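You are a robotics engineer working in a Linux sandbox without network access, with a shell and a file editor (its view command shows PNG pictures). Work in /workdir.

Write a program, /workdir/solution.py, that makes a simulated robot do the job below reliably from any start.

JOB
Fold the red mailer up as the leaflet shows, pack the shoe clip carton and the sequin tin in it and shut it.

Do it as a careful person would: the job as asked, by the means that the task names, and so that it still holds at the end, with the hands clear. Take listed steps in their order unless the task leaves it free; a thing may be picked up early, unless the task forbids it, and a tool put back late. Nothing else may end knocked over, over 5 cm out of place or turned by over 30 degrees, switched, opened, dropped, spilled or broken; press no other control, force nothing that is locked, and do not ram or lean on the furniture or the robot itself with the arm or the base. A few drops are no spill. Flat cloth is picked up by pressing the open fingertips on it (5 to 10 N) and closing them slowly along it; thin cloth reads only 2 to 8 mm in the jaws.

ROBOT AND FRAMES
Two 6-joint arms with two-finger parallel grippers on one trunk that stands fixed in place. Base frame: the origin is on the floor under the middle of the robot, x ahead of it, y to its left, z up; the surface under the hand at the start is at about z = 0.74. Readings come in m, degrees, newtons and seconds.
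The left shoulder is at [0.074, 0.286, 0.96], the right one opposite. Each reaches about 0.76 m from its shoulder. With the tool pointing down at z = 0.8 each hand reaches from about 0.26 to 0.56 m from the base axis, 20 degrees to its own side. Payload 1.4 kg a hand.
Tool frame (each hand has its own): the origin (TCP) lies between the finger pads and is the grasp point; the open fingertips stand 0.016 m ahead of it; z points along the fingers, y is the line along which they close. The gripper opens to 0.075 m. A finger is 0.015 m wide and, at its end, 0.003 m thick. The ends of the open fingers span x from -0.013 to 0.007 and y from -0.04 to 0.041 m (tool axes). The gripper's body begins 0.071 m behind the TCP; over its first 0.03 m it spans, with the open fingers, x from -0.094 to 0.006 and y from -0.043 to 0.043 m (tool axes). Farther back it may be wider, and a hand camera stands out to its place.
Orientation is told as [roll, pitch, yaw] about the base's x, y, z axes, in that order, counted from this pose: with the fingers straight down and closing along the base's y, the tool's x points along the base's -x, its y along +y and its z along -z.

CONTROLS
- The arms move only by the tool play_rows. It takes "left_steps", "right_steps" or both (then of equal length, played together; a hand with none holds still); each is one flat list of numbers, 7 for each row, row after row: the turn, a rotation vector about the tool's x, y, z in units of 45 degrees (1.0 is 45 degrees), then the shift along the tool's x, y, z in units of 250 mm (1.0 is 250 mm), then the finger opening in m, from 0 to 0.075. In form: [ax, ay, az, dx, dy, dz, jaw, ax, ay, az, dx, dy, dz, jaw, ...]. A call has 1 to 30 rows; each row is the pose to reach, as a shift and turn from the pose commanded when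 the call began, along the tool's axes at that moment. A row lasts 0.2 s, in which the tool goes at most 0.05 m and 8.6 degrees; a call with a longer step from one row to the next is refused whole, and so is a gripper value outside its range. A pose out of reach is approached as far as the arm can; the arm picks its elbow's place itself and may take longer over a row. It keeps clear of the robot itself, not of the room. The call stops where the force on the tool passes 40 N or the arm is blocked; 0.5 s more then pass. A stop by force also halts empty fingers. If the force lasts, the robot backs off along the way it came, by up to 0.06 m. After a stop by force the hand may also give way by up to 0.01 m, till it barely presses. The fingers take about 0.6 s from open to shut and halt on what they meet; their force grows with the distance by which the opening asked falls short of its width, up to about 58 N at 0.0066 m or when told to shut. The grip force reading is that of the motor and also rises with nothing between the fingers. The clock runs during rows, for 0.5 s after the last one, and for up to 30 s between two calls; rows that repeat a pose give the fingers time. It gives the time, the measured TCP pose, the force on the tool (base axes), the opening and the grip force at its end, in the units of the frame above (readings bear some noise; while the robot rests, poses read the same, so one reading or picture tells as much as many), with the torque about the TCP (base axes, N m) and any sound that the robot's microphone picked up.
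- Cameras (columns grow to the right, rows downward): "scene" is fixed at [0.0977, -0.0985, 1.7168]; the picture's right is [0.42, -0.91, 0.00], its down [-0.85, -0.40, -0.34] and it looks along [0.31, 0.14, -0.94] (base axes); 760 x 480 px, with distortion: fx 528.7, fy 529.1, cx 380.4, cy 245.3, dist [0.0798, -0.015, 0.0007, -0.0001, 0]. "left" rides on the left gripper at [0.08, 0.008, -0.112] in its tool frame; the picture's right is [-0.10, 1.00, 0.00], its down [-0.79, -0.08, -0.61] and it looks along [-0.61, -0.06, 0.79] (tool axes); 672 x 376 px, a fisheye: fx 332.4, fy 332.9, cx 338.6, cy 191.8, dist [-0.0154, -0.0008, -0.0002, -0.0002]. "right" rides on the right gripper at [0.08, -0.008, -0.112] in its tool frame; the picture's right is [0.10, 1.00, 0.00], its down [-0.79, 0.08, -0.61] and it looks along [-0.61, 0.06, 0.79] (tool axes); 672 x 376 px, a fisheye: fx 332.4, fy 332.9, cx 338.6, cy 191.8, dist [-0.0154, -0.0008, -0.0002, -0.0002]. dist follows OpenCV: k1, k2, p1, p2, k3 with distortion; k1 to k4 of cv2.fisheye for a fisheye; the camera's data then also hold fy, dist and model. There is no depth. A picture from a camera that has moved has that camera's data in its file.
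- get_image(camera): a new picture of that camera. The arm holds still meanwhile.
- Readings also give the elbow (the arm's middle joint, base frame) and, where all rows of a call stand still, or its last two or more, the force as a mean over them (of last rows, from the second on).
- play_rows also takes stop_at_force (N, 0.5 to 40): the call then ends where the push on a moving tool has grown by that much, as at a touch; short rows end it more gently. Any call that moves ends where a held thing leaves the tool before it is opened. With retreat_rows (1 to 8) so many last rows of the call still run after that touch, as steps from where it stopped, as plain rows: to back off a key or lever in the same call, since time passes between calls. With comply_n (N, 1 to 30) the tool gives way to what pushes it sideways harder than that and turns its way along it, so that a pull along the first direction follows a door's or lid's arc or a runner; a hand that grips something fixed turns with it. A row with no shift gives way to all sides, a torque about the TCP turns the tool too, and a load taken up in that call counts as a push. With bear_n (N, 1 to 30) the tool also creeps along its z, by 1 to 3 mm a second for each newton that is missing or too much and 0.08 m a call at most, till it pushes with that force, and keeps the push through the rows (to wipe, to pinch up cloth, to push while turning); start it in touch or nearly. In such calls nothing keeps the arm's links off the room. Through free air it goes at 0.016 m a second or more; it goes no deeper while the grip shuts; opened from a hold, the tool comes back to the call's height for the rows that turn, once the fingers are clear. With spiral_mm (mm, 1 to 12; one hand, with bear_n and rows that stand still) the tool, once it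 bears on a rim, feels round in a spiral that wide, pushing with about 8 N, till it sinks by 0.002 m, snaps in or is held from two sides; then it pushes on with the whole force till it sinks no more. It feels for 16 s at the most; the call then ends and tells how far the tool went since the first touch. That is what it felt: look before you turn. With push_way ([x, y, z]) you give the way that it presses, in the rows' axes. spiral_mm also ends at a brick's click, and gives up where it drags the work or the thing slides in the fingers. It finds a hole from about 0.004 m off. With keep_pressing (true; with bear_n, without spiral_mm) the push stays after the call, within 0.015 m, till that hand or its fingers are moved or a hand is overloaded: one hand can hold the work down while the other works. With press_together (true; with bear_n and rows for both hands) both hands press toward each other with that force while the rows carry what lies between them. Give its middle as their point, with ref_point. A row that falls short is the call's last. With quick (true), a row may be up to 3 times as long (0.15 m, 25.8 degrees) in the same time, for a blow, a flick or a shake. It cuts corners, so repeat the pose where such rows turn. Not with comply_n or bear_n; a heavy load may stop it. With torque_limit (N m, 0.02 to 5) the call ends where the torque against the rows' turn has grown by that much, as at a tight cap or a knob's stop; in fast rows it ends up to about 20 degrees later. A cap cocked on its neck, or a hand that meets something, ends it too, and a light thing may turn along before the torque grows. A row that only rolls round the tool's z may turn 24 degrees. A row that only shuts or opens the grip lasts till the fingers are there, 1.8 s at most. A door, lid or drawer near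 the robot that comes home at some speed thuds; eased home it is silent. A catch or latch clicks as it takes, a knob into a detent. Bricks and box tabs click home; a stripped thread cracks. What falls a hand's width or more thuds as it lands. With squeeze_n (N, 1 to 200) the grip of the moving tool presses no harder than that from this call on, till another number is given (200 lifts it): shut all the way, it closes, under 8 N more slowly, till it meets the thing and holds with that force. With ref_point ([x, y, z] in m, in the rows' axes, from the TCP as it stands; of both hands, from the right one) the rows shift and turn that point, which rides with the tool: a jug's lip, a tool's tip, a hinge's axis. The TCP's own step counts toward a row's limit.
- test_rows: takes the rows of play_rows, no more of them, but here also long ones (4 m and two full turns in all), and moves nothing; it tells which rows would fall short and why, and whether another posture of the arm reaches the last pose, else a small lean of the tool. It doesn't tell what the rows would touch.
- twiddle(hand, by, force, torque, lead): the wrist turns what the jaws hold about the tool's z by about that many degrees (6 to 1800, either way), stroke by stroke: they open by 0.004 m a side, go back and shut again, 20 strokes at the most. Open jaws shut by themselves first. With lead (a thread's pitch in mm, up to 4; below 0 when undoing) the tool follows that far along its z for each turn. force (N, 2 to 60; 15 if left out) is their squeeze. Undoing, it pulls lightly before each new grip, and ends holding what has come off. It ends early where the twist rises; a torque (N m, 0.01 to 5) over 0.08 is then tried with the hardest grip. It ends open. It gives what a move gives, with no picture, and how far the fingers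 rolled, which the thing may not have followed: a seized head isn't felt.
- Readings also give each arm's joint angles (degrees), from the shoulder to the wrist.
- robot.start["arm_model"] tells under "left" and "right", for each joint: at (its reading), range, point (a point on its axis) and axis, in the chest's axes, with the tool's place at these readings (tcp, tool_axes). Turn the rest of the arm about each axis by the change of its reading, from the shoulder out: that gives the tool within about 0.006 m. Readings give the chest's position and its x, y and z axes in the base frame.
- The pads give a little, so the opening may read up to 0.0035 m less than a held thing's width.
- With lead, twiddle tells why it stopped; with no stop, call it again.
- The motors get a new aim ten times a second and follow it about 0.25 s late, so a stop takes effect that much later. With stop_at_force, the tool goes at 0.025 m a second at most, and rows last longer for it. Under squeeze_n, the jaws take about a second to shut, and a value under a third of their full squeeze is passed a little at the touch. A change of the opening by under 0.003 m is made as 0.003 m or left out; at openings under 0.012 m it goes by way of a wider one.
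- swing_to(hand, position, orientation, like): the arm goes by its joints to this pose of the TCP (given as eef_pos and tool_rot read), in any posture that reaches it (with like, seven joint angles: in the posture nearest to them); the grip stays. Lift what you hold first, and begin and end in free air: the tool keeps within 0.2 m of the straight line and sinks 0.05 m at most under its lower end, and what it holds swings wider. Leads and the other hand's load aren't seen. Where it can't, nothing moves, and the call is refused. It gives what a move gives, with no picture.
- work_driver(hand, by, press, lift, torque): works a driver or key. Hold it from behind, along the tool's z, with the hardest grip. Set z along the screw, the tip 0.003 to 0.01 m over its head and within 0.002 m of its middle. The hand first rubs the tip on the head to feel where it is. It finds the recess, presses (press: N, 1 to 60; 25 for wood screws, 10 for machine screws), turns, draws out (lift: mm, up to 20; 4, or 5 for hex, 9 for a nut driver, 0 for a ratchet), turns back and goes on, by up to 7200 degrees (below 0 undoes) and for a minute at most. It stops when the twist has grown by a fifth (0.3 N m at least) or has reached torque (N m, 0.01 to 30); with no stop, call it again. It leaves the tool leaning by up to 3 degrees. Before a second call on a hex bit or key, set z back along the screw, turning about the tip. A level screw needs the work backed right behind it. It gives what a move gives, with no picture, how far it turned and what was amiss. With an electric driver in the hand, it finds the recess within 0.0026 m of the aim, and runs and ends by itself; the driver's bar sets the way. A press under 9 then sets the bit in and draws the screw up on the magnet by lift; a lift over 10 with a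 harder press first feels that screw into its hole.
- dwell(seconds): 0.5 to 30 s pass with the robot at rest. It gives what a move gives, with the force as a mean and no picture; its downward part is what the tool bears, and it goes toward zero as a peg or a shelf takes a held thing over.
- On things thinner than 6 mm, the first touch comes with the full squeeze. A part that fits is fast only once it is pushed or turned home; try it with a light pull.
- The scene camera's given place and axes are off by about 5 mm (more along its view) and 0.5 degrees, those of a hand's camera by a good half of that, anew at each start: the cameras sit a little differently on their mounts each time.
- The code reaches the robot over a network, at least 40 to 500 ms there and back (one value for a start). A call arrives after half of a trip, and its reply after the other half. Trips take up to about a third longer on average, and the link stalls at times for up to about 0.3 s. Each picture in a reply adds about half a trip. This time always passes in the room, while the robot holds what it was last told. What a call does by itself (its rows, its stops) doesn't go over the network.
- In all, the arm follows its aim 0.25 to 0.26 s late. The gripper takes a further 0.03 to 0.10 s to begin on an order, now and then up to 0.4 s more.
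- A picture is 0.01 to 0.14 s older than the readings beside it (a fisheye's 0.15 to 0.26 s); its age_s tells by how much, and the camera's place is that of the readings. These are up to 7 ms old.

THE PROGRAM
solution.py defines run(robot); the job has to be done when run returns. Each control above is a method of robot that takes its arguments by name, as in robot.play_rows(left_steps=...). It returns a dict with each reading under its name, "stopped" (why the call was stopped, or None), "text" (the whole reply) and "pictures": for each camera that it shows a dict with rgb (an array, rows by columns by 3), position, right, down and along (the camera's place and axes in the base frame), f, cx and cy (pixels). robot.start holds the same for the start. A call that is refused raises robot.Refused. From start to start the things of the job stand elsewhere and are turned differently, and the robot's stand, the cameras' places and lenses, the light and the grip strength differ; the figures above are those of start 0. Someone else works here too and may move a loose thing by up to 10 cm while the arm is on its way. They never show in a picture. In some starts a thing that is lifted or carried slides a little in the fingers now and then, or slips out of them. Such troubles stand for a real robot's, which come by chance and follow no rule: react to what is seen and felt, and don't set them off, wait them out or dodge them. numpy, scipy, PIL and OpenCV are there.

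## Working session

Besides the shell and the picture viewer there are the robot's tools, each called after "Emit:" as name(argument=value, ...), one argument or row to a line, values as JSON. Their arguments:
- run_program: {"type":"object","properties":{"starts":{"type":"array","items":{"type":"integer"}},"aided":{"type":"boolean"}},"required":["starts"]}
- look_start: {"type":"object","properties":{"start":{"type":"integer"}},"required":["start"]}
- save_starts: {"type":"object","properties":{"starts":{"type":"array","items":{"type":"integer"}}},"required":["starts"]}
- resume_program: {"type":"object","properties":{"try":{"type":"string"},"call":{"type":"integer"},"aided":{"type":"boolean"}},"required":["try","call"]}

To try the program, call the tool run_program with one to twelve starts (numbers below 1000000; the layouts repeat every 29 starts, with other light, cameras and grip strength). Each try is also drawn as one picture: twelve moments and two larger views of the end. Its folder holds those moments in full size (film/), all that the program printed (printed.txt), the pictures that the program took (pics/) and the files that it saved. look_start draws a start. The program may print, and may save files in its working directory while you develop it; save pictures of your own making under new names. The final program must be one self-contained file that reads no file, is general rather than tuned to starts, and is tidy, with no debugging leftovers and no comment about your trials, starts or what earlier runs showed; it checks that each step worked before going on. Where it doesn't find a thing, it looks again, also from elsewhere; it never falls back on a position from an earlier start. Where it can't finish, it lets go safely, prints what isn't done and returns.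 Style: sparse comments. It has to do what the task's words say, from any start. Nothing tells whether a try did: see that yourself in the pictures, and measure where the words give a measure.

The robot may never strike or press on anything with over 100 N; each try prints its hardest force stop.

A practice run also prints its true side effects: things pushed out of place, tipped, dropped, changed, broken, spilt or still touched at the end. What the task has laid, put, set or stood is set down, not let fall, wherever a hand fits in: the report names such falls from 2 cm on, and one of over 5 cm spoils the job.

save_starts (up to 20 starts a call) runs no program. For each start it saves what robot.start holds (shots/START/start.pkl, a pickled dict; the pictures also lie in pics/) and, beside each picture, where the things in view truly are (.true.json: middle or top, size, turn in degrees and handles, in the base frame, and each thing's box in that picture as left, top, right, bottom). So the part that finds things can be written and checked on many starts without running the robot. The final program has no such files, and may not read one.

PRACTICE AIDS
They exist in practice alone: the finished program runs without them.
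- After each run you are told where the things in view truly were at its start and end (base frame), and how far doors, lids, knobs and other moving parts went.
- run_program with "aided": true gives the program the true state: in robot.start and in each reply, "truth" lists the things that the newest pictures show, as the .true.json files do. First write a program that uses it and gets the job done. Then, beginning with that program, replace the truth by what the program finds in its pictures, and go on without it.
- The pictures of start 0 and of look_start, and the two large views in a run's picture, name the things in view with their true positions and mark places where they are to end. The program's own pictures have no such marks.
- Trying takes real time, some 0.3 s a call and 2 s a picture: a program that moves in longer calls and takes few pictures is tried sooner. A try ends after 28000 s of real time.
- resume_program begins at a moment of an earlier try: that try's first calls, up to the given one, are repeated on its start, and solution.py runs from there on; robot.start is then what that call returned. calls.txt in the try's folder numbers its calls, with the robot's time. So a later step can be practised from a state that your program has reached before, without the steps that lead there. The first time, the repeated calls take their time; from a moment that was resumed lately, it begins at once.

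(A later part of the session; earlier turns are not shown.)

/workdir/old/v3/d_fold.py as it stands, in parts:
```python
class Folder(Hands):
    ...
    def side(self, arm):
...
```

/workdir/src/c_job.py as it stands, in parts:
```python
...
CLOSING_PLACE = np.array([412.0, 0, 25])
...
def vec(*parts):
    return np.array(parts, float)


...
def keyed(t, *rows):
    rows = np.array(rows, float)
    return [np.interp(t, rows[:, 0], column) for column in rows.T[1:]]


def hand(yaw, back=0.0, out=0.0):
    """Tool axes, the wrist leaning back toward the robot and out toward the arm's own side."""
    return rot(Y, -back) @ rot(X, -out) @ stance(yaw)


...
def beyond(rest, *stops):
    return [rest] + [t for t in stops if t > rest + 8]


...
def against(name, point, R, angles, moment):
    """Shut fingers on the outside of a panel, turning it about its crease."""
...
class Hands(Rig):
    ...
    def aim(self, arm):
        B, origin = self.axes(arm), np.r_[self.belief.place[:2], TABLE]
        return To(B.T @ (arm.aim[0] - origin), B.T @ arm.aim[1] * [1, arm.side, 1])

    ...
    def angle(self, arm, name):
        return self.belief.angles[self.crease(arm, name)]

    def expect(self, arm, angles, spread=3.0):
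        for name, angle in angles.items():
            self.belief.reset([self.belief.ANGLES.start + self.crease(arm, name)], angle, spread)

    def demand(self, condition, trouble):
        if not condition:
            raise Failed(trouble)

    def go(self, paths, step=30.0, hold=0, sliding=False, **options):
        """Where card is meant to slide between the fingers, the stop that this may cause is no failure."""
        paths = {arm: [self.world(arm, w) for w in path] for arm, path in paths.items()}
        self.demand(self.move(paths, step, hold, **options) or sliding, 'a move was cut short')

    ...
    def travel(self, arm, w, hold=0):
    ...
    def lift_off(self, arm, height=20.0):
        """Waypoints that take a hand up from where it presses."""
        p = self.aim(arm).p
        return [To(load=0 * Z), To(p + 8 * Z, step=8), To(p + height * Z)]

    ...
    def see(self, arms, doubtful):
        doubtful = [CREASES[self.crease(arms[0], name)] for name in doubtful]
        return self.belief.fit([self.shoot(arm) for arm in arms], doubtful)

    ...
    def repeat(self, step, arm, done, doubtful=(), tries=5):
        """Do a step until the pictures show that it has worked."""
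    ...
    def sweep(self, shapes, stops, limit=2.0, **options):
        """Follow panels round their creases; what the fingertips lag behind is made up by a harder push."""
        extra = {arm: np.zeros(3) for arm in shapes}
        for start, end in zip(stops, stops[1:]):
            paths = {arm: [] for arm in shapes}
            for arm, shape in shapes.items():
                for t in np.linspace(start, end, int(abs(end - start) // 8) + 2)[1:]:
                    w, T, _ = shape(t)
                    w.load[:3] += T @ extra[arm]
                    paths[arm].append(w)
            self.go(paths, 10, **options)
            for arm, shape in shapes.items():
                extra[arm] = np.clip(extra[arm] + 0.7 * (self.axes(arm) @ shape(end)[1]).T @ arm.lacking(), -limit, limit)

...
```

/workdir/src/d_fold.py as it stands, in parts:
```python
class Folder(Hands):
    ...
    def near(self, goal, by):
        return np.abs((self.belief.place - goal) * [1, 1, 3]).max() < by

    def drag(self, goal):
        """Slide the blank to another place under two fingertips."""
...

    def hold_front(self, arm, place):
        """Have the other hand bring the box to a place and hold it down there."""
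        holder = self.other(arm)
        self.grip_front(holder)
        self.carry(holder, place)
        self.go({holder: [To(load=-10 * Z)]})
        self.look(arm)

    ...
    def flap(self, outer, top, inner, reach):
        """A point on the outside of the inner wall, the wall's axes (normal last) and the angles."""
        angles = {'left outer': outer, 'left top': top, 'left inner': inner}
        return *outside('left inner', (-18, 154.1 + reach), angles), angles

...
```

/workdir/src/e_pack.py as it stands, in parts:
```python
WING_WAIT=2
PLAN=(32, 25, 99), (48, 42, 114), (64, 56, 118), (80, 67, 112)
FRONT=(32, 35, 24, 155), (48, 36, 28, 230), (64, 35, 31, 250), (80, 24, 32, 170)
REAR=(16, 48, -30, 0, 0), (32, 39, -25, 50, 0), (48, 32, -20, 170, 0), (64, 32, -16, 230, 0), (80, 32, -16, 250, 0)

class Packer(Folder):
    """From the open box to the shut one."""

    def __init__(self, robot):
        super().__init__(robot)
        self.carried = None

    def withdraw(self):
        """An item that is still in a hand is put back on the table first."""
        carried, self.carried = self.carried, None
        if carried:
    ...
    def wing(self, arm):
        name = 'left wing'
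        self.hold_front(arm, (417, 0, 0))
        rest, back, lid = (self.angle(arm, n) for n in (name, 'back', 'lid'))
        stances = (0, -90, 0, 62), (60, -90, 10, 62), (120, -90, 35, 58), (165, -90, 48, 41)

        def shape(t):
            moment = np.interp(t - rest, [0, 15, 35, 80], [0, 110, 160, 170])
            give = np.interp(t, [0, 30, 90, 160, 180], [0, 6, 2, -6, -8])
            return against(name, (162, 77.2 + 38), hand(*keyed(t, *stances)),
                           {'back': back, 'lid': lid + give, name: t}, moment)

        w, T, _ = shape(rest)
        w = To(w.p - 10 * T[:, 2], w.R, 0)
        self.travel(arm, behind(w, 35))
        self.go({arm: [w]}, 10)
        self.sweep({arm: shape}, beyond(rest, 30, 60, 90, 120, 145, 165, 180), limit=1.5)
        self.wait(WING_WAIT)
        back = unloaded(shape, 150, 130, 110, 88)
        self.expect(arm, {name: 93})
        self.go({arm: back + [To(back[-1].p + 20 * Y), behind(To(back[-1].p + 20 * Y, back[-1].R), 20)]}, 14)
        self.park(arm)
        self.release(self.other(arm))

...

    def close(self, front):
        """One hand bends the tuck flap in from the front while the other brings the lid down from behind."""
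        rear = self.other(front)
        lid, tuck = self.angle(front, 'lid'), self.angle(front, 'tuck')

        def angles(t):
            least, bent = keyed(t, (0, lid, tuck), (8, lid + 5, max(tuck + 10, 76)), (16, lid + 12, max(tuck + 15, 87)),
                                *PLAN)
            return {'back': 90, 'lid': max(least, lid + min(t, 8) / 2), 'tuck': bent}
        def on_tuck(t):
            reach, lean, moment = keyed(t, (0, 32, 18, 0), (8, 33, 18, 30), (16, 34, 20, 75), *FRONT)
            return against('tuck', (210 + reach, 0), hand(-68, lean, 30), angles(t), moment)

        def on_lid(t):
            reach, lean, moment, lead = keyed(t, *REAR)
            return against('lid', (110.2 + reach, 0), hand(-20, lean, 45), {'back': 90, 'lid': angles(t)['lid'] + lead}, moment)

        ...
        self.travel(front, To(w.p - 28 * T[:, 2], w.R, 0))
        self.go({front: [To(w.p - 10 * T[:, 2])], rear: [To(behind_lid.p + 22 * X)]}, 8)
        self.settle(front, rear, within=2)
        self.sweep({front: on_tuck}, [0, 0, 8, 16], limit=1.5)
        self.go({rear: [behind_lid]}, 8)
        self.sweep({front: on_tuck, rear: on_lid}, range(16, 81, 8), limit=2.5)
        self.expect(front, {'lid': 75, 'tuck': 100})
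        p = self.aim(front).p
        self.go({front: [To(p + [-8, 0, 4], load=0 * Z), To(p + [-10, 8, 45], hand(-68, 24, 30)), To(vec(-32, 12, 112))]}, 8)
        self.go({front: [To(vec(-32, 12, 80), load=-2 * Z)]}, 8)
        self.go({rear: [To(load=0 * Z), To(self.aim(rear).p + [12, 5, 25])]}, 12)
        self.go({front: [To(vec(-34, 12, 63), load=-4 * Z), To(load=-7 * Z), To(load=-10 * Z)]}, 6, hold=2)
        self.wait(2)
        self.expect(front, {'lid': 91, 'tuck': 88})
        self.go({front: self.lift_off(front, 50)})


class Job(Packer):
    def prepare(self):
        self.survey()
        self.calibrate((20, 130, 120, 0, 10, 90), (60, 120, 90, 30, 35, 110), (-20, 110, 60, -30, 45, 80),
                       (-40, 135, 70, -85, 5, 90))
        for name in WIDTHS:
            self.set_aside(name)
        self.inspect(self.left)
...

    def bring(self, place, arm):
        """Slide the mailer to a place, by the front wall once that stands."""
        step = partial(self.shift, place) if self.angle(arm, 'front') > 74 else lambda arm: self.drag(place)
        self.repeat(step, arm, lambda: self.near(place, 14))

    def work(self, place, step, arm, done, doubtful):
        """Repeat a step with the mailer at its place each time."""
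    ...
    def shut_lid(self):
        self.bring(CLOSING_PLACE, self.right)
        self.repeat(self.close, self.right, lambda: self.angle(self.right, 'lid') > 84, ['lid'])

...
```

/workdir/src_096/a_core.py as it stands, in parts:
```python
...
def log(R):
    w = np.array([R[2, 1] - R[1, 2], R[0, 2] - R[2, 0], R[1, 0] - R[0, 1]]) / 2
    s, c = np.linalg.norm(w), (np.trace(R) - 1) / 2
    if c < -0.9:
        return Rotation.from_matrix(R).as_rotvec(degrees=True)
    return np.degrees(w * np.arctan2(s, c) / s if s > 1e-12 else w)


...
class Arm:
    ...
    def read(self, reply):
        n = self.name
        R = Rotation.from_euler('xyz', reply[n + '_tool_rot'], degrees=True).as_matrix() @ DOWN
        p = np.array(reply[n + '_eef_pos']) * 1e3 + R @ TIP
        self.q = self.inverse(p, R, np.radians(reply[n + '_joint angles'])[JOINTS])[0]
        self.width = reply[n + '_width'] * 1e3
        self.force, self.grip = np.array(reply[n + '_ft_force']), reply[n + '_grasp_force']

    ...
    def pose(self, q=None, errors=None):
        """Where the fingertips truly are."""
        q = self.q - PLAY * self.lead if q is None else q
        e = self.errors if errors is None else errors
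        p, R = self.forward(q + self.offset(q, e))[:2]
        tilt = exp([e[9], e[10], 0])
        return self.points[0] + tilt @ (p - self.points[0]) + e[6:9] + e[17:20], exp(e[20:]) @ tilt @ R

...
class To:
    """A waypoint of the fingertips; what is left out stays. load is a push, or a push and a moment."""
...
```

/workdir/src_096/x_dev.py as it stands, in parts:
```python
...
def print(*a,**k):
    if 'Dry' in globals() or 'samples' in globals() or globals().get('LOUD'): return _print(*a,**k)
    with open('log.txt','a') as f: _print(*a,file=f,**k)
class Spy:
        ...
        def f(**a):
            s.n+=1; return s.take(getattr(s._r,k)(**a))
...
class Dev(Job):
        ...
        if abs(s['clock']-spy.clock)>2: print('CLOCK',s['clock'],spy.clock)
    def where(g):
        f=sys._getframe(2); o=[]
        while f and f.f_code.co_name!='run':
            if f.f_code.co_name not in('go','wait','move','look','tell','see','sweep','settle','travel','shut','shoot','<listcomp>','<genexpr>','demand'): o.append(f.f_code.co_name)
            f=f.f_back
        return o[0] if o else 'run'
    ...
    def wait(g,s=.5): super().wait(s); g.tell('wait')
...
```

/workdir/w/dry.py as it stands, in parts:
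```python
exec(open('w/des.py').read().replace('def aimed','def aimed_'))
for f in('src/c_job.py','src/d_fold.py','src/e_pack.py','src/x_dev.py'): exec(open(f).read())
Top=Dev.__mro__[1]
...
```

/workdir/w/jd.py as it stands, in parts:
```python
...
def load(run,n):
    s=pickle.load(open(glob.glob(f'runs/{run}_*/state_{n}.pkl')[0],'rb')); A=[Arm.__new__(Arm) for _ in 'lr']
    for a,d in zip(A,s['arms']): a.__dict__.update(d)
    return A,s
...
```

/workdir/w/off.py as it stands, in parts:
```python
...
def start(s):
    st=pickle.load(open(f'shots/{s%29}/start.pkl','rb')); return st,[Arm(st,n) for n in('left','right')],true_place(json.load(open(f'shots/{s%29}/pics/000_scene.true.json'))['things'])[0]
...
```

```bash
cd /workdir && cat > w/wings.py <<'E'
import sys,glob,re,pickle,numpy as np
tot=bad=0
for run in sys.argv[1:]:
  for d in sorted(glob.glob('runs/%s_*'%run)):
    L=open(d+'/log.txt').read()
    if 'bending the wings' not in L: continue
    t=L.split('bending the wings')[1]
    def A(s,n): return s['truth'].get('red mailer '+n,{}).get('now',0)
    for m in re.finditer(r'#(\d+) hold_front see.*?\] (.*?)\|.*\n((?:#\d+ (?:wing|wait) .*\n)+)',t):
        rows=re.findall(r'#(\d+) wing ([lr])\[(.*?)\]e\[(.*?)\]',m[3]); side={'l':'left','r':'right'}[rows[0][1]]
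        s=pickle.load(open(d+'/state_%s.pkl'%m[1],'rb'))
        o='%s#%s %s b%.0f l%.0f w%.0f bel(b%.0f l%.0f):'%(d[5:].replace('_start','s'),m[1],side[0],A(s,'back wall'),A(s,'lid'),A(s,side+' lid wing'),s['x'][56],s['x'][57]); top=0
        for k,(n,_,p,e) in enumerate(rows):
            s=pickle.load(open(d+'/state_%s.pkl'%n,'rb')); top=max(top,A(s,side+' lid wing'))
            if k<4: o+=' %.0f/%.0f(%s)'%(A(s,'lid'),A(s,side+' lid wing'),e)
        tot+=1; bad+=top<165
        if top<165 or tot%5==0: print('BAD' if top<165 else 'ok ',o,'top%.0f'%top)
print(tot,bad)
E
python w/wings.py 093 096 100 101 102; grep -E "^#12[0-9] " runs/096_start14/log.txt | cut -c1-120
```

```text
BAD 093s12#587 l b89 l-1 w2 bel(b87 l1): 8/24(-8 -3 0) 10/27(5 1 2) 19/18(9 2 9) 20/9(18 10 12) top27
BAD 093s12#642 r b89 l2 w0 bel(b88 l3): 12/26(-9 -1 -4) 15/27(6 -1 4) 21/22(11 4 8) 24/13(19 8 12) top27
BAD 093s26#653 l b90 l-1 w0 bel(b88 l-0): 7/32(-13 -2 -2) 6/38(3 1 1) 8/45(15 6 5) 12/67(16 13 7) top105
BAD 093s26#705 r b89 l-1 w0 bel(b88 l-0): 8/24(-8 -1 -1) 10/25(6 0 4) 12/39(12 8 5) 12/70(18 13 7) top106
BAD 093s3#609 l b89 l-1 w0 bel(b89 l-1): 7/26(-10 -3 -1) 19/20(9 2 8) 20/11(17 9 11) 16/6(29 21 16) top26
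ok  093s3#638 l b91 l7 w4 bel(b89 l9): 16/31(-8 -2 -2) 15/58(-3 -3 0) 8/98(-6 -5 0) 4/125(2 -4 8) top172
BAD 093s3#666 r b89 l3 w0 bel(b88 l5): 14/23(-8 -1 -2) 18/21(4 -1 6) 22/19(11 5 7) 22/11(19 8 13) top23
BAD 093s4#605 r b89 l-1 w0 bel(b88 l-0): 8/27(-11 0 -2) 5/48(-1 0 -1) 7/60(15 5 7) 10/69(20 15 7) top106
ok  093s4#633 r b91 l1 w59 bel(b89 l3): 1/102(-8 -10 3) -2/125(5 -3 7) -5/148(5 -3 10) -5/160(2 2 1) top172
BAD 093s5#590 l b89 l-1 w1 bel(b89 l-2): 8/29(-11 -2 -2) 16/28(10 4 7) 14/34(24 21 7) 9/94(23 19 11) top105
BAD 093s5#645 r b89 l-1 w0 bel(b88 l-0): 8/23(-10 0 -2) 10/23(6 0 3) 13/36(13 5 5) 14/68(17 13 5) top106
ok  093s8#664 l b90 l-0 w-0 bel(b90 l-1): 8/33(-11 -3 -2) 6/57(-4 -3 1) 1/95(-4 -4 -1) -2/124(2 -5 7) top172
BAD 096s10#601 l b89 l-1 w1 bel(b88 l0): 7/28(-9 -1 0) 8/36(3 2 2) 9/46(14 9 5) 10/71(22 15 8) top106
ok  096s11#599 l b89 l-1 w1 bel(b88 l0): 7/31(-10 -2 -2) 6/51(0 -2 0) 0/100(-5 -6 2) -3/130(2 -8 8) top172
BAD 096s11#628 r b89 l-1 w0 bel(b88 l0): 8/22(-8 0 1) 10/22(7 -1 5) 11/42(13 8 5) 12/68(19 12 8) top105
BAD 096s13#649 l b89 l-1 w1 bel(b89 l-1): 6/30(-11 -2 -2) 6/51(-2 -2 0) 8/61(12 4 6) 12/69(18 13 8) top104
BAD 096s13#704 r b89 l-1 w0 bel(b88 l-0): 8/24(-8 -1 -2) 8/42(1 -1 0) 9/60(13 4 8) 13/70(18 13 8) top106
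BAD 096s14#584 l b90 l-0 w0 bel(b89 l1): 8/32(-12 -3 0) 7/50(-3 -2 0) 8/61(12 5 6) 12/68(18 13 5) top104
BAD 096s14#639 r b89 l-1 w0 bel(b89 l-1): 8/26(-9 -2 -1) 7/47(-1 -1 1) 7/64(12 4 5) 12/67(19 12 6) top104
ok  096s14#669 r b91 l1 w59 bel(b90 l2): 1/99(-8 -9 6) -2/118(4 0 1) -5/143(7 -2 8) -7/161(7 -1 10) top172
BAD 096s15#624 l b89 l-1 w2 bel(b89 l-1): 7/29(-11 -3 -1) 7/37(2 0 1) 10/43(14 5 6) 13/68(16 12 8) top104
BAD 096s15#679 r b89 l-1 w0 bel(b88 l-0): 9/20(-7 -1 -1) 12/22(5 0 5) 16/19(14 7 9) 14/8(26 10 19) top22
BAD 096s17#644 l b89 l-1 w0 bel(b87 l1): 7/30(-10 -1 -2) 6/50(0 -1 0) 8/60(14 6 5) 13/70(18 14 7) top104
BAD 096s17#697 r b89 l-1 w0 bel(b88 l-0): 8/28(-10 -1 -2) 7/46(0 0 0) 9/46(15 6 7) 10/72(21 13 8) top105
BAD 096s6#573 l b89 l-1 w0 bel(b88 l0): 8/26(-10 -4 -1) 9/24(5 -1 4) 19/17(7 1 6) 21/12(15 9 8) top26
ok  096s6#601 l b91 l8 w4 bel(b89 l9): 16/36(-10 -4 -3) 13/69(-9 -4 -1) 8/101(-8 -7 1) 4/128(2 -6 8) top172
BAD 096s6#631 r b89 l-1 w0 bel(b88 l-1): 9/19(-7 -1 0) 12/24(5 -1 4) 18/20(12 3 9) 22/10(16 6 12) top24
BAD 096s9#635 l b89 l-1 w1 bel(b88 l0): 7/28(-9 -2 -2) 7/44(-1 -2 1) 9/51(13 5 5) 14/66(15 12 6) top105
BAD 096s9#688 r b89 l-1 w0 bel(b89 l-1): 9/19(-7 -1 2) 12/18(7 -1 6) 18/16(12 6 7) 17/8(23 6 18) top19
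BAD 100s18#641 l b89 l-1 w0 bel(b88 l0): 6/29(-9 -1 -2) 6/50(0 -2 2) 8/66(12 4 6) 13/68(17 13 5) top106
BAD 100s18#697 r b89 l-1 w0 bel(b88 l-0): 8/19(-7 0 0) 11/18(7 -1 5) 17/20(11 5 8) 17/9(23 8 16) top20
ok  100s18#724 r b90 l6 w7 bel(b89 l8): 15/26(-6 -1 -1) 14/59(-4 -4 3) 7/94(0 -1 1) 4/125(1 -4 2) top172
BAD 100s19#616 r b89 l-1 w0 bel(b89 l-1): -1/0(-2 1 -3) 8/22(-8 -2 -1) 12/21(6 -1 5) 19/19(10 5 7) top22
BAD 100s20#601 l b90 l-1 w1 bel(b90 l-1): 7/28(-11 -2 0) 6/48(-1 -1 0) 8/47(14 7 5) 12/69(17 13 5) top105
ok  100s20#631 l b91 l1 w60 bel(b91 l0): 0/103(-7 -10 4) -2/124(2 -5 7) -5/144(5 -2 6) -6/159(4 1 5) top172
BAD 100s20#657 r b89 l-1 w0 bel(b88 l-0): 8/23(-10 -1 0) 8/27(5 1 2) 9/44(12 7 5) 11/70(19 13 6) top106
BAD 100s22#602 l b89 l-1 w1 bel(b88 l-1): 6/29(-11 -2 -1) 8/32(4 -1 4) 15/30(11 5 7) 11/69(20 13 8) top104
BAD 100s22#657 r b89 l-1 w0 bel(b88 l-1): 7/24(-8 -2 -2) 8/39(1 -1 3) 10/45(13 5 7) 14/67(17 12 8) top105
BAD 100s23#578 l b89 l-1 w1 bel(b89 l-0): 6/30(-11 -2 -1) 7/34(4 -1 3) 9/44(13 6 6) 12/67(16 12 7) top103
BAD 100s23#605 l b91 l1 w58 bel(b90 l2): 1/99(-7 -10 7) -2/116(4 0 5) -3/137(3 3 1) -5/146(-1 7 -8) top163
BAD 100s23#630 r b89 l-1 w0 bel(b89 l-2): 8/29(-12 -2 -1) 8/33(5 0 1) 14/35(13 4 7) 15/67(17 13 6) top106
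ok  100s23#658 r b91 l3 w60 bel(b90 l3): 2/104(-9 -10 4) -1/125(3 -2 6) -2/144(3 1 3) -3/160(1 4 -2) top172
BAD 100s24#601 l b89 l-1 w2 bel(b89 l-1): 8/26(-10 -3 0) 9/30(4 0 3) 14/37(12 5 6) 14/69(18 12 6) top104
BAD 100s24#656 r b89 l-1 w0 bel(b89 l-1): 8/26(-10 -2 0) 9/30(7 -2 3) 15/35(12 6 6) 17/66(15 13 6) top105
BAD 100s25#607 l b89 l-1 w1 bel(b89 l-1): 7/30(-10 -1 -1) 6/49(0 -3 3) 8/62(12 5 5) 13/68(17 14 5) top104
BAD 100s25#663 r b89 l-1 w0 bel(b88 l-0): 8/26(-9 0 -2) 10/28(6 0 4) 14/37(13 6 7) 11/72(22 14 10) top105
BAD 100s27#603 r b89 l-1 w0 bel(b89 l-2): 8/28(-10 -2 0) 9/30(6 0 4) 16/33(13 6 6) 17/67(16 13 5) top105
BAD 100s28#611 l b89 l-1 w2 bel(b88 l-0): 8/27(-10 -2 -1) 7/46(0 -1 0) 9/62(12 5 7) 13/70(20 13 9) top105
BAD 100s28#667 r b89 l-1 w0 bel(b89 l-1): 9/17(-6 -2 0) 13/15(6 -2 7) 24/13(6 -2 8) 24/11(13 7 10) top17
ok  100s28#697 r b90 l10 w3 bel(b90 l10): 18/29(-7 0 -3) 18/56(-1 -3 3) 9/101(-6 -6 0) 5/129(3 -6 8) top172
BAD 101s19#616 r b89 l-1 w0 bel(b88 l-1): 9/19(-8 -1 -1) 11/17(7 -2 5) 18/19(11 5 7) 22/11(16 8 10) top19
BAD 102s19#589 l b89 l-1 w0 bel(b89 l-1): 7/27(-9 -2 -2) 6/48(-2 -1 0) 8/48(14 6 7) 10/69(19 13 9) top104
ok  102s19#618 l b91 l1 w59 bel(b90 l2): 1/100(-6 -10 6) -2/121(4 -3 4) -5/144(7 -3 13) -6/148(1 5 -4) top169
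BAD 102s19#643 r b89 l-1 w0 bel(b89 l-2): 8/20(-8 0 0) 11/16(8 -2 6) 19/19(10 5 6) 21/10(17 9 11) top20
92 43
#120 lift_front r[-60 45 51]e[8 1 3] | fr63 
#121 lift_front r[-44 47 57]e[-1 -2 0] | fr72 
#122 lift_front r[-33 52 57]e[9 -3 8] | fr100 box[396 -3 18 0] 
#123 lift_front r[-26 54 56]e[37 3 29] | fr59 
#124 lift_front r[-65 45 46]e[4 1 1] | fr41 
```

```bash
cd /workdir && python - <<'E'
def sub(f,a,b):
    t=open(f).read(); assert t.count(a)==1,(f,a,t.count(a)); open(f,'w').write(t.replace(a,b))
e='src/e_pack.py'
t=open(e).read(); open(e,'w').write(t[t.index('\n\nclass Packer'):])
sub(e,"self.wait(WING_WAIT)","self.wait(12)  # Held long, the crease sets, and the wings later back the tuck flap.")
sub(e,"*PLAN)","(32, 25, 97), (48, 42, 109), (64, 56, 117), (80, 67, 112))")
sub(e,"(16, 34, 20, 75), *FRONT)","(16, 34, 20, 75), (32, 35, 24, 125),\n                                        (48, 35, 28, 180), (64, 35, 31, 235), (80, 26, 32, 170))")
sub(e,"keyed(t, *REAR)","keyed(t, (16, 48, -30, 0, 0), (32, 39, -25, 80, 3), (48, 32, -20, 210, 4),\n                                              (64, 32, -16, 270, 4), (80, 32, -16, 280, 3))")
sub(e,"""            moment = np.interp(t - rest, [0, 15, 35, 80], [0, 110, 160, 170])
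            give = np.interp(t, [0, 30, 90, 160, 180], [0, 6, 2, -6, -8])
            return against(name, (162, 77.2 + 38), hand(*keyed(t, *stances)),
                           {'back': back, 'lid': lid + give, name: t}, moment)
""","""            moment = np.interp(t - rest, [0, 15, 35, 80], [0, 110, 160, 170])
            nod, give = keyed(t, (0, 0, 0), (30, G[0], 6), (60, G[1], 4), (90, G[2], 2), (120, 0, -1), (160, 0, -6), (180, 0, -8))
            return against(name, (162, 77.2 + 38), hand(*keyed(t, *stances)),
                           {'back': back + nod * moment / 160, 'lid': lid + give, name: t}, moment * np.interp(t, [90, 120], [G[3], 1]))
""")
sub(e,"        stances = (0, -90, 0, 62),","        G = self.variant(arm)\n        stances = (0, -90, 0, 62),")
sub(e,"beyond(rest, 30, 60, 90, 120, 145, 165, 180)","beyond(rest, 30, 45, 60, 75, 90, 120, 145, 165, 180)")
sub(e,"    def close(self, front):","    def lower_lid(self, front):")
sub(e,"""hand(-68, 24, 30)), To(vec(-32, 12, 112))]}, 8)
        self.go({front: [To(vec(-32, 12, 80), load=-2 * Z)]}, 8)
        self.go({rear: [To(load=0 * Z), To(self.aim(rear).p + [12, 5, 25])]}, 12)
        self.go({front: [To(vec(-34, 12, 63), load=-4 * Z), To(load=-7 * Z), To(load=-10 * Z)]}, 6, hold=2)
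        self.wait(2)
        self.expect(front, {'lid': 91, 'tuck': 88})
        self.go({front: self.lift_off(front, 50)})
""","""hand(-68, 24, 30)), To(vec(-32, 12, 112))]}, 8)
        self.go({front: [To(vec(-32, 12, 80), load=-2 * Z)]}, 8)
        self.go({rear: [To(load=0 * Z), To(self.aim(rear).p + [12, 5, 25])]}, 12)

    def close(self, arm):
        if self.angle(arm, 'lid') < 25:
            self.bring(CLOSING_PLACE, arm)
        if self.angle(arm, 'lid') < 62:
            self.lower_lid(arm)
        else:
            self.travel(arm, To(vec(-32, 12, 125), hand(-68, 24, 30), 0))
        self.go({arm: [To(vec(-34, 12, 63), load=-4 * Z), To(load=-7 * Z), To(load=-10 * Z)]}, 6, hold=2)
        self.wait(2)
        self.expect(arm, {'lid': 91, 'tuck': 88})
        self.go({arm: self.lift_off(arm, 50)})
""")
sub(e,"""        self.bring(CLOSING_PLACE, self.right)
        self.repeat(self.close""","""        self.repeat(self.close""")
bring='''    def bring(self, place, arm):
        """Slide the mailer to a place, by the front wall once that stands."""
        step = partial(self.shift, place) if self.angle(arm, 'front') > 74 else lambda arm: self.drag(place)
        self.repeat(step, arm, lambda: self.near(place, 14))

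'''
sub(e,bring,'')
sub('src/d_fold.py',"    def hold_front(self, arm, place):",bring+"    def hold_front(self, arm, place):")
sub('src/c_job.py',"""            for arm, shape in shapes.items():
                extra[arm] = np.clip(""","""            for arm, shape in shapes.items():
                self.demand(np.linalg.norm(arm.pose()[0] - arm.aim[0]) < 28, 'the card does not follow the %s hand' % arm.name)
                extra[arm] = np.clip(""")
sub('src/x_dev.py',"    def where(g):","""    def variant(g,arm):
        k=(int(abs(g.robot.start['left_eef_pos'][0])*1e4)+(arm.side>0))%3; print('VARIANT',k)
        return [(3.5,3.5,2,1),(5,6,4,1),(4,5,3,1.25)][k]
    def where(g):""")
E
sed -i "s/print('BAD' if top<165 else 'ok ',o,'top%.0f'%top)/print('BAD' if top<165 else 'ok ',m[3][8],o,'top%.0f'%top)/; s/if top<165 or tot%5==0:/if 1:/; s/((?:#\\\\d+ (?:wing|wait) .\*\\\\n)+)/(VARIANT.*\\\\n(?:#\\\\d+ (?:wing|wait) .*\\\\n)+)/; s/if k<4/if k<6/" w/wings.py; grep -n "VARIANT" w/wings.py | cut -c1-150; cat w/d33.py | head -30; ./mk w/e55.py && timeout 500 python w/d33.py | tail -12 | cut -c1-200; ./mk w/e55.py
```

```text
9:    for m in re.finditer(r'#(\d+) hold_front see.*?\] (.*?)\|.*\n(VARIANT.*\n(?:#\d+ (?:wing|wait) .*\n)+)',t):
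exec(open('w/dry.py').read())
class V:
    def __init__(s,g): s.g=g
    def spot(s,name,c,*a): return (1,*s.g.items[name])
Dry.shoot=lambda g,arm: V(g)
Dry.shut=lambda g,a,s: (setattr(a,'jaw',0),setattr(a,"width",50 if s in(14,20) else 2.5),a.width)[-1]
Dry.inspect=lambda g,a,d=(): g.park()
Dry.demand=lambda g,c,t:None
for d in (0,0,0),:
    print('==',d); g=Dry(BLANK_PLACE+d); g.items=dict(tin=vec(410,385,0),carton=vec(410,-385,40)); g.spots=dict(g.items); g.park(); g.raise_walls(); print('-- ears'); g.belief.angles[1]=70; g.turn_ears_in(); print('-- sides'); 
    g.fold_sides(); print('-- pack'); g.inside=lambda s:True; g.pack_items(); print('-- flaps'); g.bend_flaps(); print('-- lid'); g.shut_lid()
click_side:353 r tip-ro1@[-4 81 62] tip-rt0@[-4 81 62] tip-ri0@[-4 81 62]
release:174 l fr0@[-59 38 46] lt8@[-59 38 46] li8@[-59 38 46] tip-fr0@[-59 38 46]
-- pack
carry:169 r fr0@[-59 10 46] tip-fr0@[-59 10 46]
carry:170 r fr0 rt8 ri8 tip-fr0
release:174 r fr0@[-59 38 46] rt8@[-59 38 46] ri8@[-59 38 46] tip-fr0@[-59 38 46]
put_in:116 r W-tuck6@[10 0 16]
put_in:119 r W-tuck6@[10 0 16]
-- flaps
carry:169 r fr0 tip-fr0
carry:170 r fr0 rt8 ri8 tip-fr0
hold_front:191 r fr0 rt8 ri8 tip-fr0
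Traceback (most recent call last):
  File "/workdir/w/d33.py", line 11, in <module>
    g.fold_sides(); print('-- pack'); g.inside=lambda s:True; g.pack_items(); print('-- flaps'); g.bend_flaps(); print('-- lid'); g.shut_lid()
                                                                                                 ~~~~~~~~~~~~^^
  File "<string>", line 301, in bend_flaps
  File "<string>", line 243, in repeat
  File "<string>", line 146, in wing
AttributeError: 'Dry' object has no attribute 'variant'
```

```bash
cd /workdir && ls && ls runs | tail -5 && wc -l src/*.py && cat mk && cat w/e55.py && cat w/d33.py
```

```text
__pycache__
mk
old
pics
runs
shots
solution.py
src
src_096
start0
w
100_start25
100_start27
100_start28
101_start19
102_start19
  344 src/a_core.py
  444 src/b_vis.py
  295 src/c_job.py
  368 src/d_fold.py
  318 src/e_pack.py
   14 src/f_run.py
  116 src/x_dev.py
 1899 total
cat src/a_core.py src/b_vis.py src/c_job.py src/d_fold.py src/e_pack.py src/x_dev.py $1 > solution.py
shift
echo "STATES=[]" >> solution.py
while [ -n "$1" ]; do echo "STATES.append('$(base64 -w0 runs/$1/state_$2.pkl)')" >> solution.py; shift; shift; done
python -m py_compile solution.py
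def run(robot):
    Dev.fix=False
    g=Dev(robot); g.play_stages()
exec(open('w/dry.py').read())
class V:
    def __init__(s,g): s.g=g
    def spot(s,name,c,*a): return (1,*s.g.items[name])
Dry.shoot=lambda g,arm: V(g)
Dry.shut=lambda g,a,s: (setattr(a,'jaw',0),setattr(a,"width",50 if s in(14,20) else 2.5),a.width)[-1]
Dry.inspect=lambda g,a,d=(): g.park()
Dry.demand=lambda g,c,t:None
for d in (0,0,0),:
    print('==',d); g=Dry(BLANK_PLACE+d); g.items=dict(tin=vec(410,385,0),carton=vec(410,-385,40)); g.spots=dict(g.items); g.park(); g.raise_walls(); print('-- ears'); g.belief.angles[1]=70; g.turn_ears_in(); print('-- sides'); 
    g.fold_sides(); print('-- pack'); g.inside=lambda s:True; g.pack_items(); print('-- flaps'); g.bend_flaps(); print('-- lid'); g.shut_lid()
```

```bash
cd /workdir && cat src/e_pack.py
```

```text
class Packer(Folder):
    """From the open box to the shut one."""

    def __init__(self, robot):
        super().__init__(robot)
        self.carried = None

    def withdraw(self):
        """An item that is still in a hand is put back on the table first."""
        carried, self.carried = self.carried, None
        if carried:
            arm, name, lean = carried
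            self.wait(1)
            p, berth = self.aim(arm).p, self.grip_at(arm, self.berth(arm), 0, 0).p
            height = 105 if p[2] > 40 or abs(p[1]) < 110 else p[2]
            if arm.width > WIDTHS[name] - 6:
                with suppress(Failed):
                    self.go({arm: [To(vec(*p[:2], height)), To(vec(*berth[:2], height))]}, 15)
                    self.set_down(arm, name, lean)
        super().withdraw()

    def find(self, name, first=0):
        """Look for an item from one place after another."""
        found = []
        for x, y, back in np.roll(VANTAGES, -first, 0):
            for arm in self.arms:
                self.travel(arm, self.fixed(arm, vec(x, y, 200), hand(0, back, 5), 0), hold=1)
            found += [self.shoot(arm).spot(name, *TABLE_TOP) for arm in self.arms]
            if max(found)[0] > 0.58:
                break
        if max(found)[0] < MATCH:
            found.append(self.shoot(None).spot(name, *TABLE_TOP))
        self.demand(max(found)[0] > MATCH, 'the %s is nowhere to be seen' % name)
        return vec(*max(found)[1:])

    def grip_at(self, arm, spot, yaw, lean):
        return self.fixed(arm, vec(spot[0], spot[1] * arm.side, 4 + 5 * abs(sin(lean))), rot(Z, yaw) @ hand(0, lean), OPEN)

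    def ease(self, arm, w):
        """How comfortable a waypoint is for the arm."""
        w = self.world(arm, w)
        q, miss = arm.solve(w.p, w.R, HOME)
        margin = np.degrees(np.minimum(q - arm.limits[:, 0], arm.limits[:, 1] - q)).min()
        room = self.room(arm, [arm.solve(w.p + 25 * Z, w.R, q)[0]], [w.jaw])[0]
        return min(margin, 18) + min(np.degrees(q[2]), 70) + min(room, 15) + 8 * w.R[1, 0] * arm.side - 10 * miss

    def take(self, name, leans):
        """Grip an item and lift it a little."""
        for attempt in range(5):
            spot = self.spots.pop(name) if name in self.spots else self.find(name, attempt)
            arm = self.left if spot[1] > 0 else self.right
            yaws = (-70, -40, 0) if name == 'tin' else wrap(spot[2] * arm.side + vec(0, 180))
            yaw, lean = max(((yaw, lean) for yaw in yaws for lean in leans),
                            key=lambda way: self.ease(arm, self.grip_at(arm, spot, *way)) - abs(way[1] - leans[0]) / 4)
            w = self.grip_at(arm, spot, yaw, lean)
            self.travel(arm, To(w.p + 50 * Z, w.R, OPEN), hold=2)
            score, *seen = self.shoot(arm).spot(name, spot, 130)
            turn = 0 if name == 'tin' else wrap(2 * (seen[2] * arm.side - yaw)) / 2
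            if score > MATCH:
                self.spots[name] = vec(*seen)
                if np.linalg.norm(seen[:2] - spot[:2]) < 25 and abs(turn) < 13:
                    break
        else:
            raise Failed('the %s is not where it seemed to be' % name)
        w = self.grip_at(arm, seen, yaw + turn, lean)
        self.go({arm: [To(w.p + 24 * Z, w.R)]}, 10)
        self.settle(arm, within=2)
        self.go({arm: [w]}, 8, hold=1)
        self.settle(arm, within=2)
        del self.spots[name]
        self.demand(abs(self.shut(arm, 20 if name == 'tin' else 14) - WIDTHS[name]) < 5, 'the %s is not between the fingers' % name)
        self.carried = arm, name, lean
        self.go({arm: [To(w.p + 10 * Z, step=8), To(w.p + 22 * Z)]})
        return self.carried

    def berth(self, arm):
        """A place for an item beside the room that the folding takes."""
        poses = unfold(self.belief.place, self.belief.angles)
        edge = max((PANELS[name].outline @ R[1] * arm.side).max() + t[1] * arm.side for name, (R, t) in poses.items())
        return vec(410, max(385, edge + 62) * arm.side)

    def set_down(self, arm, name, lean):
        spot = self.berth(arm)
        w = self.grip_at(arm, spot, -40, lean)
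        self.go({arm: [To(w.p + 22 * Z, w.R)]}, 20)
        self.settle(arm, within=3)
        self.go({arm: [To(w.p + Z)]}, 8, hold=1)
        self.carried = None
        self.go({arm: [To(jaw=OPEN), To(), To(), To(w.p + 20 * Z, step=10), To(w.p + 50 * Z)]}, hold=1)
        score, *seen = self.shoot(arm).spot(name, spot, 130)
        self.demand(score > MATCH, 'the %s is not where it was set down' % name)
        self.spots[name] = vec(*seen)

    def set_aside(self, name):
        for _ in range(5):
            try:
                if name not in self.spots:
                    self.spots[name] = self.find(name)
                x, y, _ = self.spots[name]
                if abs(y) > 365 and abs(x - 410) < 40:
                    return
                self.set_down(*self.take(name, (0, 15, -15, 30, -30)))
            except Failed as failure:
                self.recover(failure)
        raise Failed('the %s cannot be set aside' % name)

    def put_in(self, arm, name, lean, floor):
        R = hand(-90, 13, lean)
        p = vec(10, 0, floor + 11 + 5 * abs(sin(lean)))
        self.go({arm: [To(vec(-5, 215, 40), R), To(vec(-10, 170, 100)), To(vec(-10, 0, 100))]}, 24)
        self.go({arm: [To(vec(2, 0, 76))]}, 10)
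        self.settle(arm)
        self.demand(arm.width > 30, 'the %s has slipped' % name)
        self.go({arm: [To(p)]}, 8, hold=1)
        self.settle(arm, within=2)
        self.carried = None
        self.go({arm: [To(jaw=arm.width + 9), To(), To(), To(p + [-4, 0, 30], step=8), To(vec(-8, 0, 105))]}, 15, hold=1)

    def inside(self, spot):
        return (np.abs(rot(Z, -self.belief.place[2])[:2, :2] @ (spot[:2] - self.belief.place[:2])) < [45, 72]).all()

    def pack(self, name, floor):
        for _ in range(4):
            try:
                arm, _, lean = self.take(name, (15, 0, 30))
                self.put_in(arm, name, lean, floor)
                score, *seen = self.shoot(arm).spot(name, self.belief.place, 100, floor)
                self.park(arm)
                if score > 0.2 and self.inside(vec(*seen)):
                    return
            except Failed as failure:
                self.recover(failure)
            self.inspect(self.left)
            self.spots[name] = self.find(name)
            if self.inside(self.spots[name]):
                del self.spots[name]
                return
        raise Failed('the %s does not get into the mailer' % name)

    def wing(self, arm):
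        name = 'left wing'
        self.hold_front(arm, (417, 0, 0))
        rest, back, lid = (self.angle(arm, n) for n in (name, 'back', 'lid'))
        G = self.variant(arm)
        stances = (0, -90, 0, 62), (60, -90, 10, 62), (120, -90, 35, 58), (165, -90, 48, 41)

        def shape(t):
            moment = np.interp(t - rest, [0, 15, 35, 80], [0, 110, 160, 170])
            nod, give = keyed(t, (0, 0, 0), (30, G[0], 6), (60, G[1], 4), (90, G[2], 2), (120, 0, -1), (160, 0, -6), (180, 0, -8))
            return against(name, (162, 77.2 + 38), hand(*keyed(t, *stances)),
                           {'back': back + nod * moment / 160, 'lid': lid + give, name: t}, moment * np.interp(t, [90, 120], [G[3], 1]))

        w, T, _ = shape(rest)
        w = To(w.p - 10 * T[:, 2], w.R, 0)
        self.travel(arm, behind(w, 35))
        self.go({arm: [w]}, 10)
        self.sweep({arm: shape}, beyond(rest, 30, 45, 60, 75, 90, 120, 145, 165, 180), limit=1.5)
        self.wait(12)  # Held long, the crease sets, and the wings later back the tuck flap.
        back = unloaded(shape, 150, 130, 110, 88)
        self.expect(arm, {name: 93})
        self.go({arm: back + [To(back[-1].p + 20 * Y), behind(To(back[-1].p + 20 * Y, back[-1].R), 20)]}, 14)
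        self.park(arm)
        self.release(self.other(arm))

    def tuck(self, arm):
        """Take the tuck flap by its faces and turn it about its crease while the lid gives way backward."""
        self.hold_front(arm, (440, 0, 0))
        back, lid, rest = (self.angle(arm, name) for name in ('back', 'lid', 'tuck'))

        def shape(t):
            tuck, lean, on_tuck, on_lid = keyed(
                t, (0, rest, lid, 0, 0), (14, rest + 14, lid, 260, 0), (45, 45, -6, 270, 150), (70, 70, -16, 280, 250),
                (124, 124, -47, 280, 280), (160, 95, -22, 0, 0), (185, 72, -8, 0, 0), (200, 58, 6, -60, -150))
            angles = {'back': back, 'lid': lean, 'tuck': tuck}
            tip, T = outside('tuck', (234, 9), angles)
            push = (on_tuck + on_lid) / 100 * vec(cos(lean), 0, sin(lean))
            R = hand(-90, back + lean + tuck - 90, 38)
            return To(tip + CARD / 2 * T[:, 2], R, 0, np.r_[push, np.cross(T @ [-24, 0, 0], push) - on_tuck * Y]), T, angles

        w, = unloaded(shape, 0)
        self.travel(arm, To(w.p + 42 * Z + 20 * Y, w.R, 40))
        self.go({arm: [To(w.p)]}, 12, hold=1)
        self.settle(arm)
        self.demand(self.shut(arm, 45) < 6, 'the tuck flap is not between the fingers')
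        self.sweep({arm: shape}, [0, 20, 45, 70, 97, 124])
        self.wait(2)
        self.sweep({arm: shape}, [124, 185, 200], limit=0)
        self.expect(arm, {'tuck': 60, 'lid': -1}, 5)
        p = self.aim(arm).p
        self.go({arm: [To(jaw=30, load=0 * Z), To(), To(), To(p + [5, 25, 10]), To(p + [10, 100, 14])]}, 15)
        self.park(arm)
        self.carry(self.other(arm), CLOSING_PLACE)
        self.release(self.other(arm))

    def lower_lid(self, front):
        """One hand bends the tuck flap in from the front while the other brings the lid down from behind."""
        rear = self.other(front)
        lid, tuck = self.angle(front, 'lid'), self.angle(front, 'tuck')

        def angles(t):
            least, bent = keyed(t, (0, lid, tuck), (8, lid + 5, max(tuck + 10, 76)), (16, lid + 12, max(tuck + 15, 87)),
                                (32, 25, 97), (48, 42, 109), (64, 56, 117), (80, 67, 112))
            return {'back': 90, 'lid': max(least, lid + min(t, 8) / 2), 'tuck': bent}

        def on_tuck(t):
            reach, lean, moment = keyed(t, (0, 32, 18, 0), (8, 33, 18, 30), (16, 34, 20, 75), (32, 35, 24, 125),
                                        (48, 35, 28, 180), (64, 35, 31, 235), (80, 26, 32, 170))
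            return against('tuck', (210 + reach, 0), hand(-68, lean, 30), angles(t), moment)

        def on_lid(t):
            reach, lean, moment, lead = keyed(t, (16, 48, -30, 0, 0), (32, 39, -25, 80, 3), (48, 32, -20, 210, 4),
                                              (64, 32, -16, 270, 4), (80, 32, -16, 280, 3))
            return against('lid', (110.2 + reach, 0), hand(-20, lean, 45), {'back': 90, 'lid': angles(t)['lid'] + lead}, moment)

        behind_lid, = unloaded(on_lid, 16)
        self.travel(rear, To(behind_lid.p + [36, 10, 15], behind_lid.R, 0))
        w, T, _ = on_tuck(0)
        self.travel(front, To(w.p - 28 * T[:, 2], w.R, 0))
        self.go({front: [To(w.p - 10 * T[:, 2])], rear: [To(behind_lid.p + 22 * X)]}, 8)
        self.settle(front, rear, within=2)
        self.sweep({front: on_tuck}, [0, 0, 8, 16], limit=1.5)
        self.go({rear: [behind_lid]}, 8)
        self.sweep({front: on_tuck, rear: on_lid}, range(16, 81, 8), limit=2.5)
        self.expect(front, {'lid': 75, 'tuck': 100})
        p = self.aim(front).p
        self.go({front: [To(p + [-8, 0, 4], load=0 * Z), To(p + [-10, 8, 45], hand(-68, 24, 30)), To(vec(-32, 12, 112))]}, 8)
        self.go({front: [To(vec(-32, 12, 80), load=-2 * Z)]}, 8)
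        self.go({rear: [To(load=0 * Z), To(self.aim(rear).p + [12, 5, 25])]}, 12)

    def close(self, arm):
        if self.angle(arm, 'lid') < 25:
            self.bring(CLOSING_PLACE, arm)
        if self.angle(arm, 'lid') < 62:
            self.lower_lid(arm)
        else:
            self.travel(arm, To(vec(-32, 12, 125), hand(-68, 24, 30), 0))
        self.go({arm: [To(vec(-34, 12, 63), load=-4 * Z), To(load=-7 * Z), To(load=-10 * Z)]}, 6, hold=2)
        self.wait(2)
        self.expect(arm, {'lid': 91, 'tuck': 88})
        self.go({arm: self.lift_off(arm, 50)})


class Job(Packer):
    def prepare(self):
        self.survey()
        self.calibrate((20, 130, 120, 0, 10, 90), (60, 120, 90, 30, 35, 110), (-20, 110, 60, -30, 45, 80),
                       (-40, 135, 70, -85, 5, 90))
        for name in WIDTHS:
            self.set_aside(name)
        self.inspect(self.left)
        self.bring(BLANK_PLACE, self.left)
        self.calibrate((40, 130, 50, -10, 25, 170), (50, 125, 80, 20, 35, 110), (-20, 115, 55, -45, 45, 80),
                       (-40, 135, 60, -85, 5, 90))
        self.park()

    def work(self, place, step, arm, done, doubtful):
        """Repeat a step with the mailer at its place each time."""
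        def placed(arm):
            self.bring(place, self.other(arm))
            if not done():
                step(arm)

        self.repeat(placed, arm, done, doubtful, 7)

    def raise_walls(self):
        def until(place, step, arm, name, least, *others):
            self.work(place, step, arm, lambda: self.angle(arm, name) > least, [name, *others])

        left, right = self.arms
        until(BLANK_PLACE, self.prise_front, left, 'front', 8)
        until(BLANK_PLACE, self.lift_front, left, 'front', 40)
        until(BLANK_PLACE, self.prise_wing, left, 'left wing', 8)
        until(BLANK_PLACE, self.lift_back, left, 'back', 31, 'left wing')
        until(FRONT_PLACE, partial(self.bend, 'front'), right, 'front', 78, 'left front ear', 'right front ear')
        until(BACK_PLACE, partial(self.bend, 'back'), left, 'back', 66, 'left back ear', 'left wing')

    def turn_ears_in(self):
        names = 'left back ear', 'left front ear'
        for arm in self.arms:
            self.repeat(self.ears, arm, lambda: min(self.angle(arm, name) for name in names) > EAR_IN, ['back', *names])

    def fold_sides(self):
        names = 'left outer', 'left top', 'left inner'
        for arm, place in zip(self.arms, SIDE_PLACES):
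            self.work(place, self.prise_side, arm, lambda: sum(self.angle(arm, name) for name in names) > 9, names[2:])
            self.work(place, self.raise_side, arm, lambda: self.angle(arm, names[0]) > 22, names[::2])
            self.work(place, partial(self.lock_side, place), arm, lambda: arm in self.locked and self.angle(arm, names[0]) > 80,
                      ['left top', 'back'])

    def pack_items(self):
        self.bring(BOX_PLACE, self.right)
        self.pack('carton', CARD)
        self.inspect(self.left)
        self.pack('tin', CARD + 17)
        self.inspect(self.left)

    def bend_flaps(self):
        for arm in self.arms:
            self.repeat(self.wing, arm, lambda: self.angle(arm, 'left wing') > 78, ['lid', 'left wing'])
        self.repeat(self.tuck, self.left, lambda: self.angle(self.left, 'tuck') > 42, ['lid', 'tuck'])

    def shut_lid(self):
        self.repeat(self.close, self.right, lambda: self.angle(self.right, 'lid') > 84, ['lid'])

    def give_up(self):
        try:
            self.withdraw()
            self.park()
        except (Failed, self.robot.Refused) as failure:
            print('The hands stay where they are: %s.' % failure)

    def stages(self):
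        return [('laying the blank out', self.prepare), ('raising the front and back walls', self.raise_walls),
                ('turning the ears in', self.turn_ears_in), ('folding the side walls', self.fold_sides),
                ('packing the carton and the tin', self.pack_items), ('bending the wings and the tuck flap', self.bend_flaps),
                ('shutting the lid', self.shut_lid)]
```

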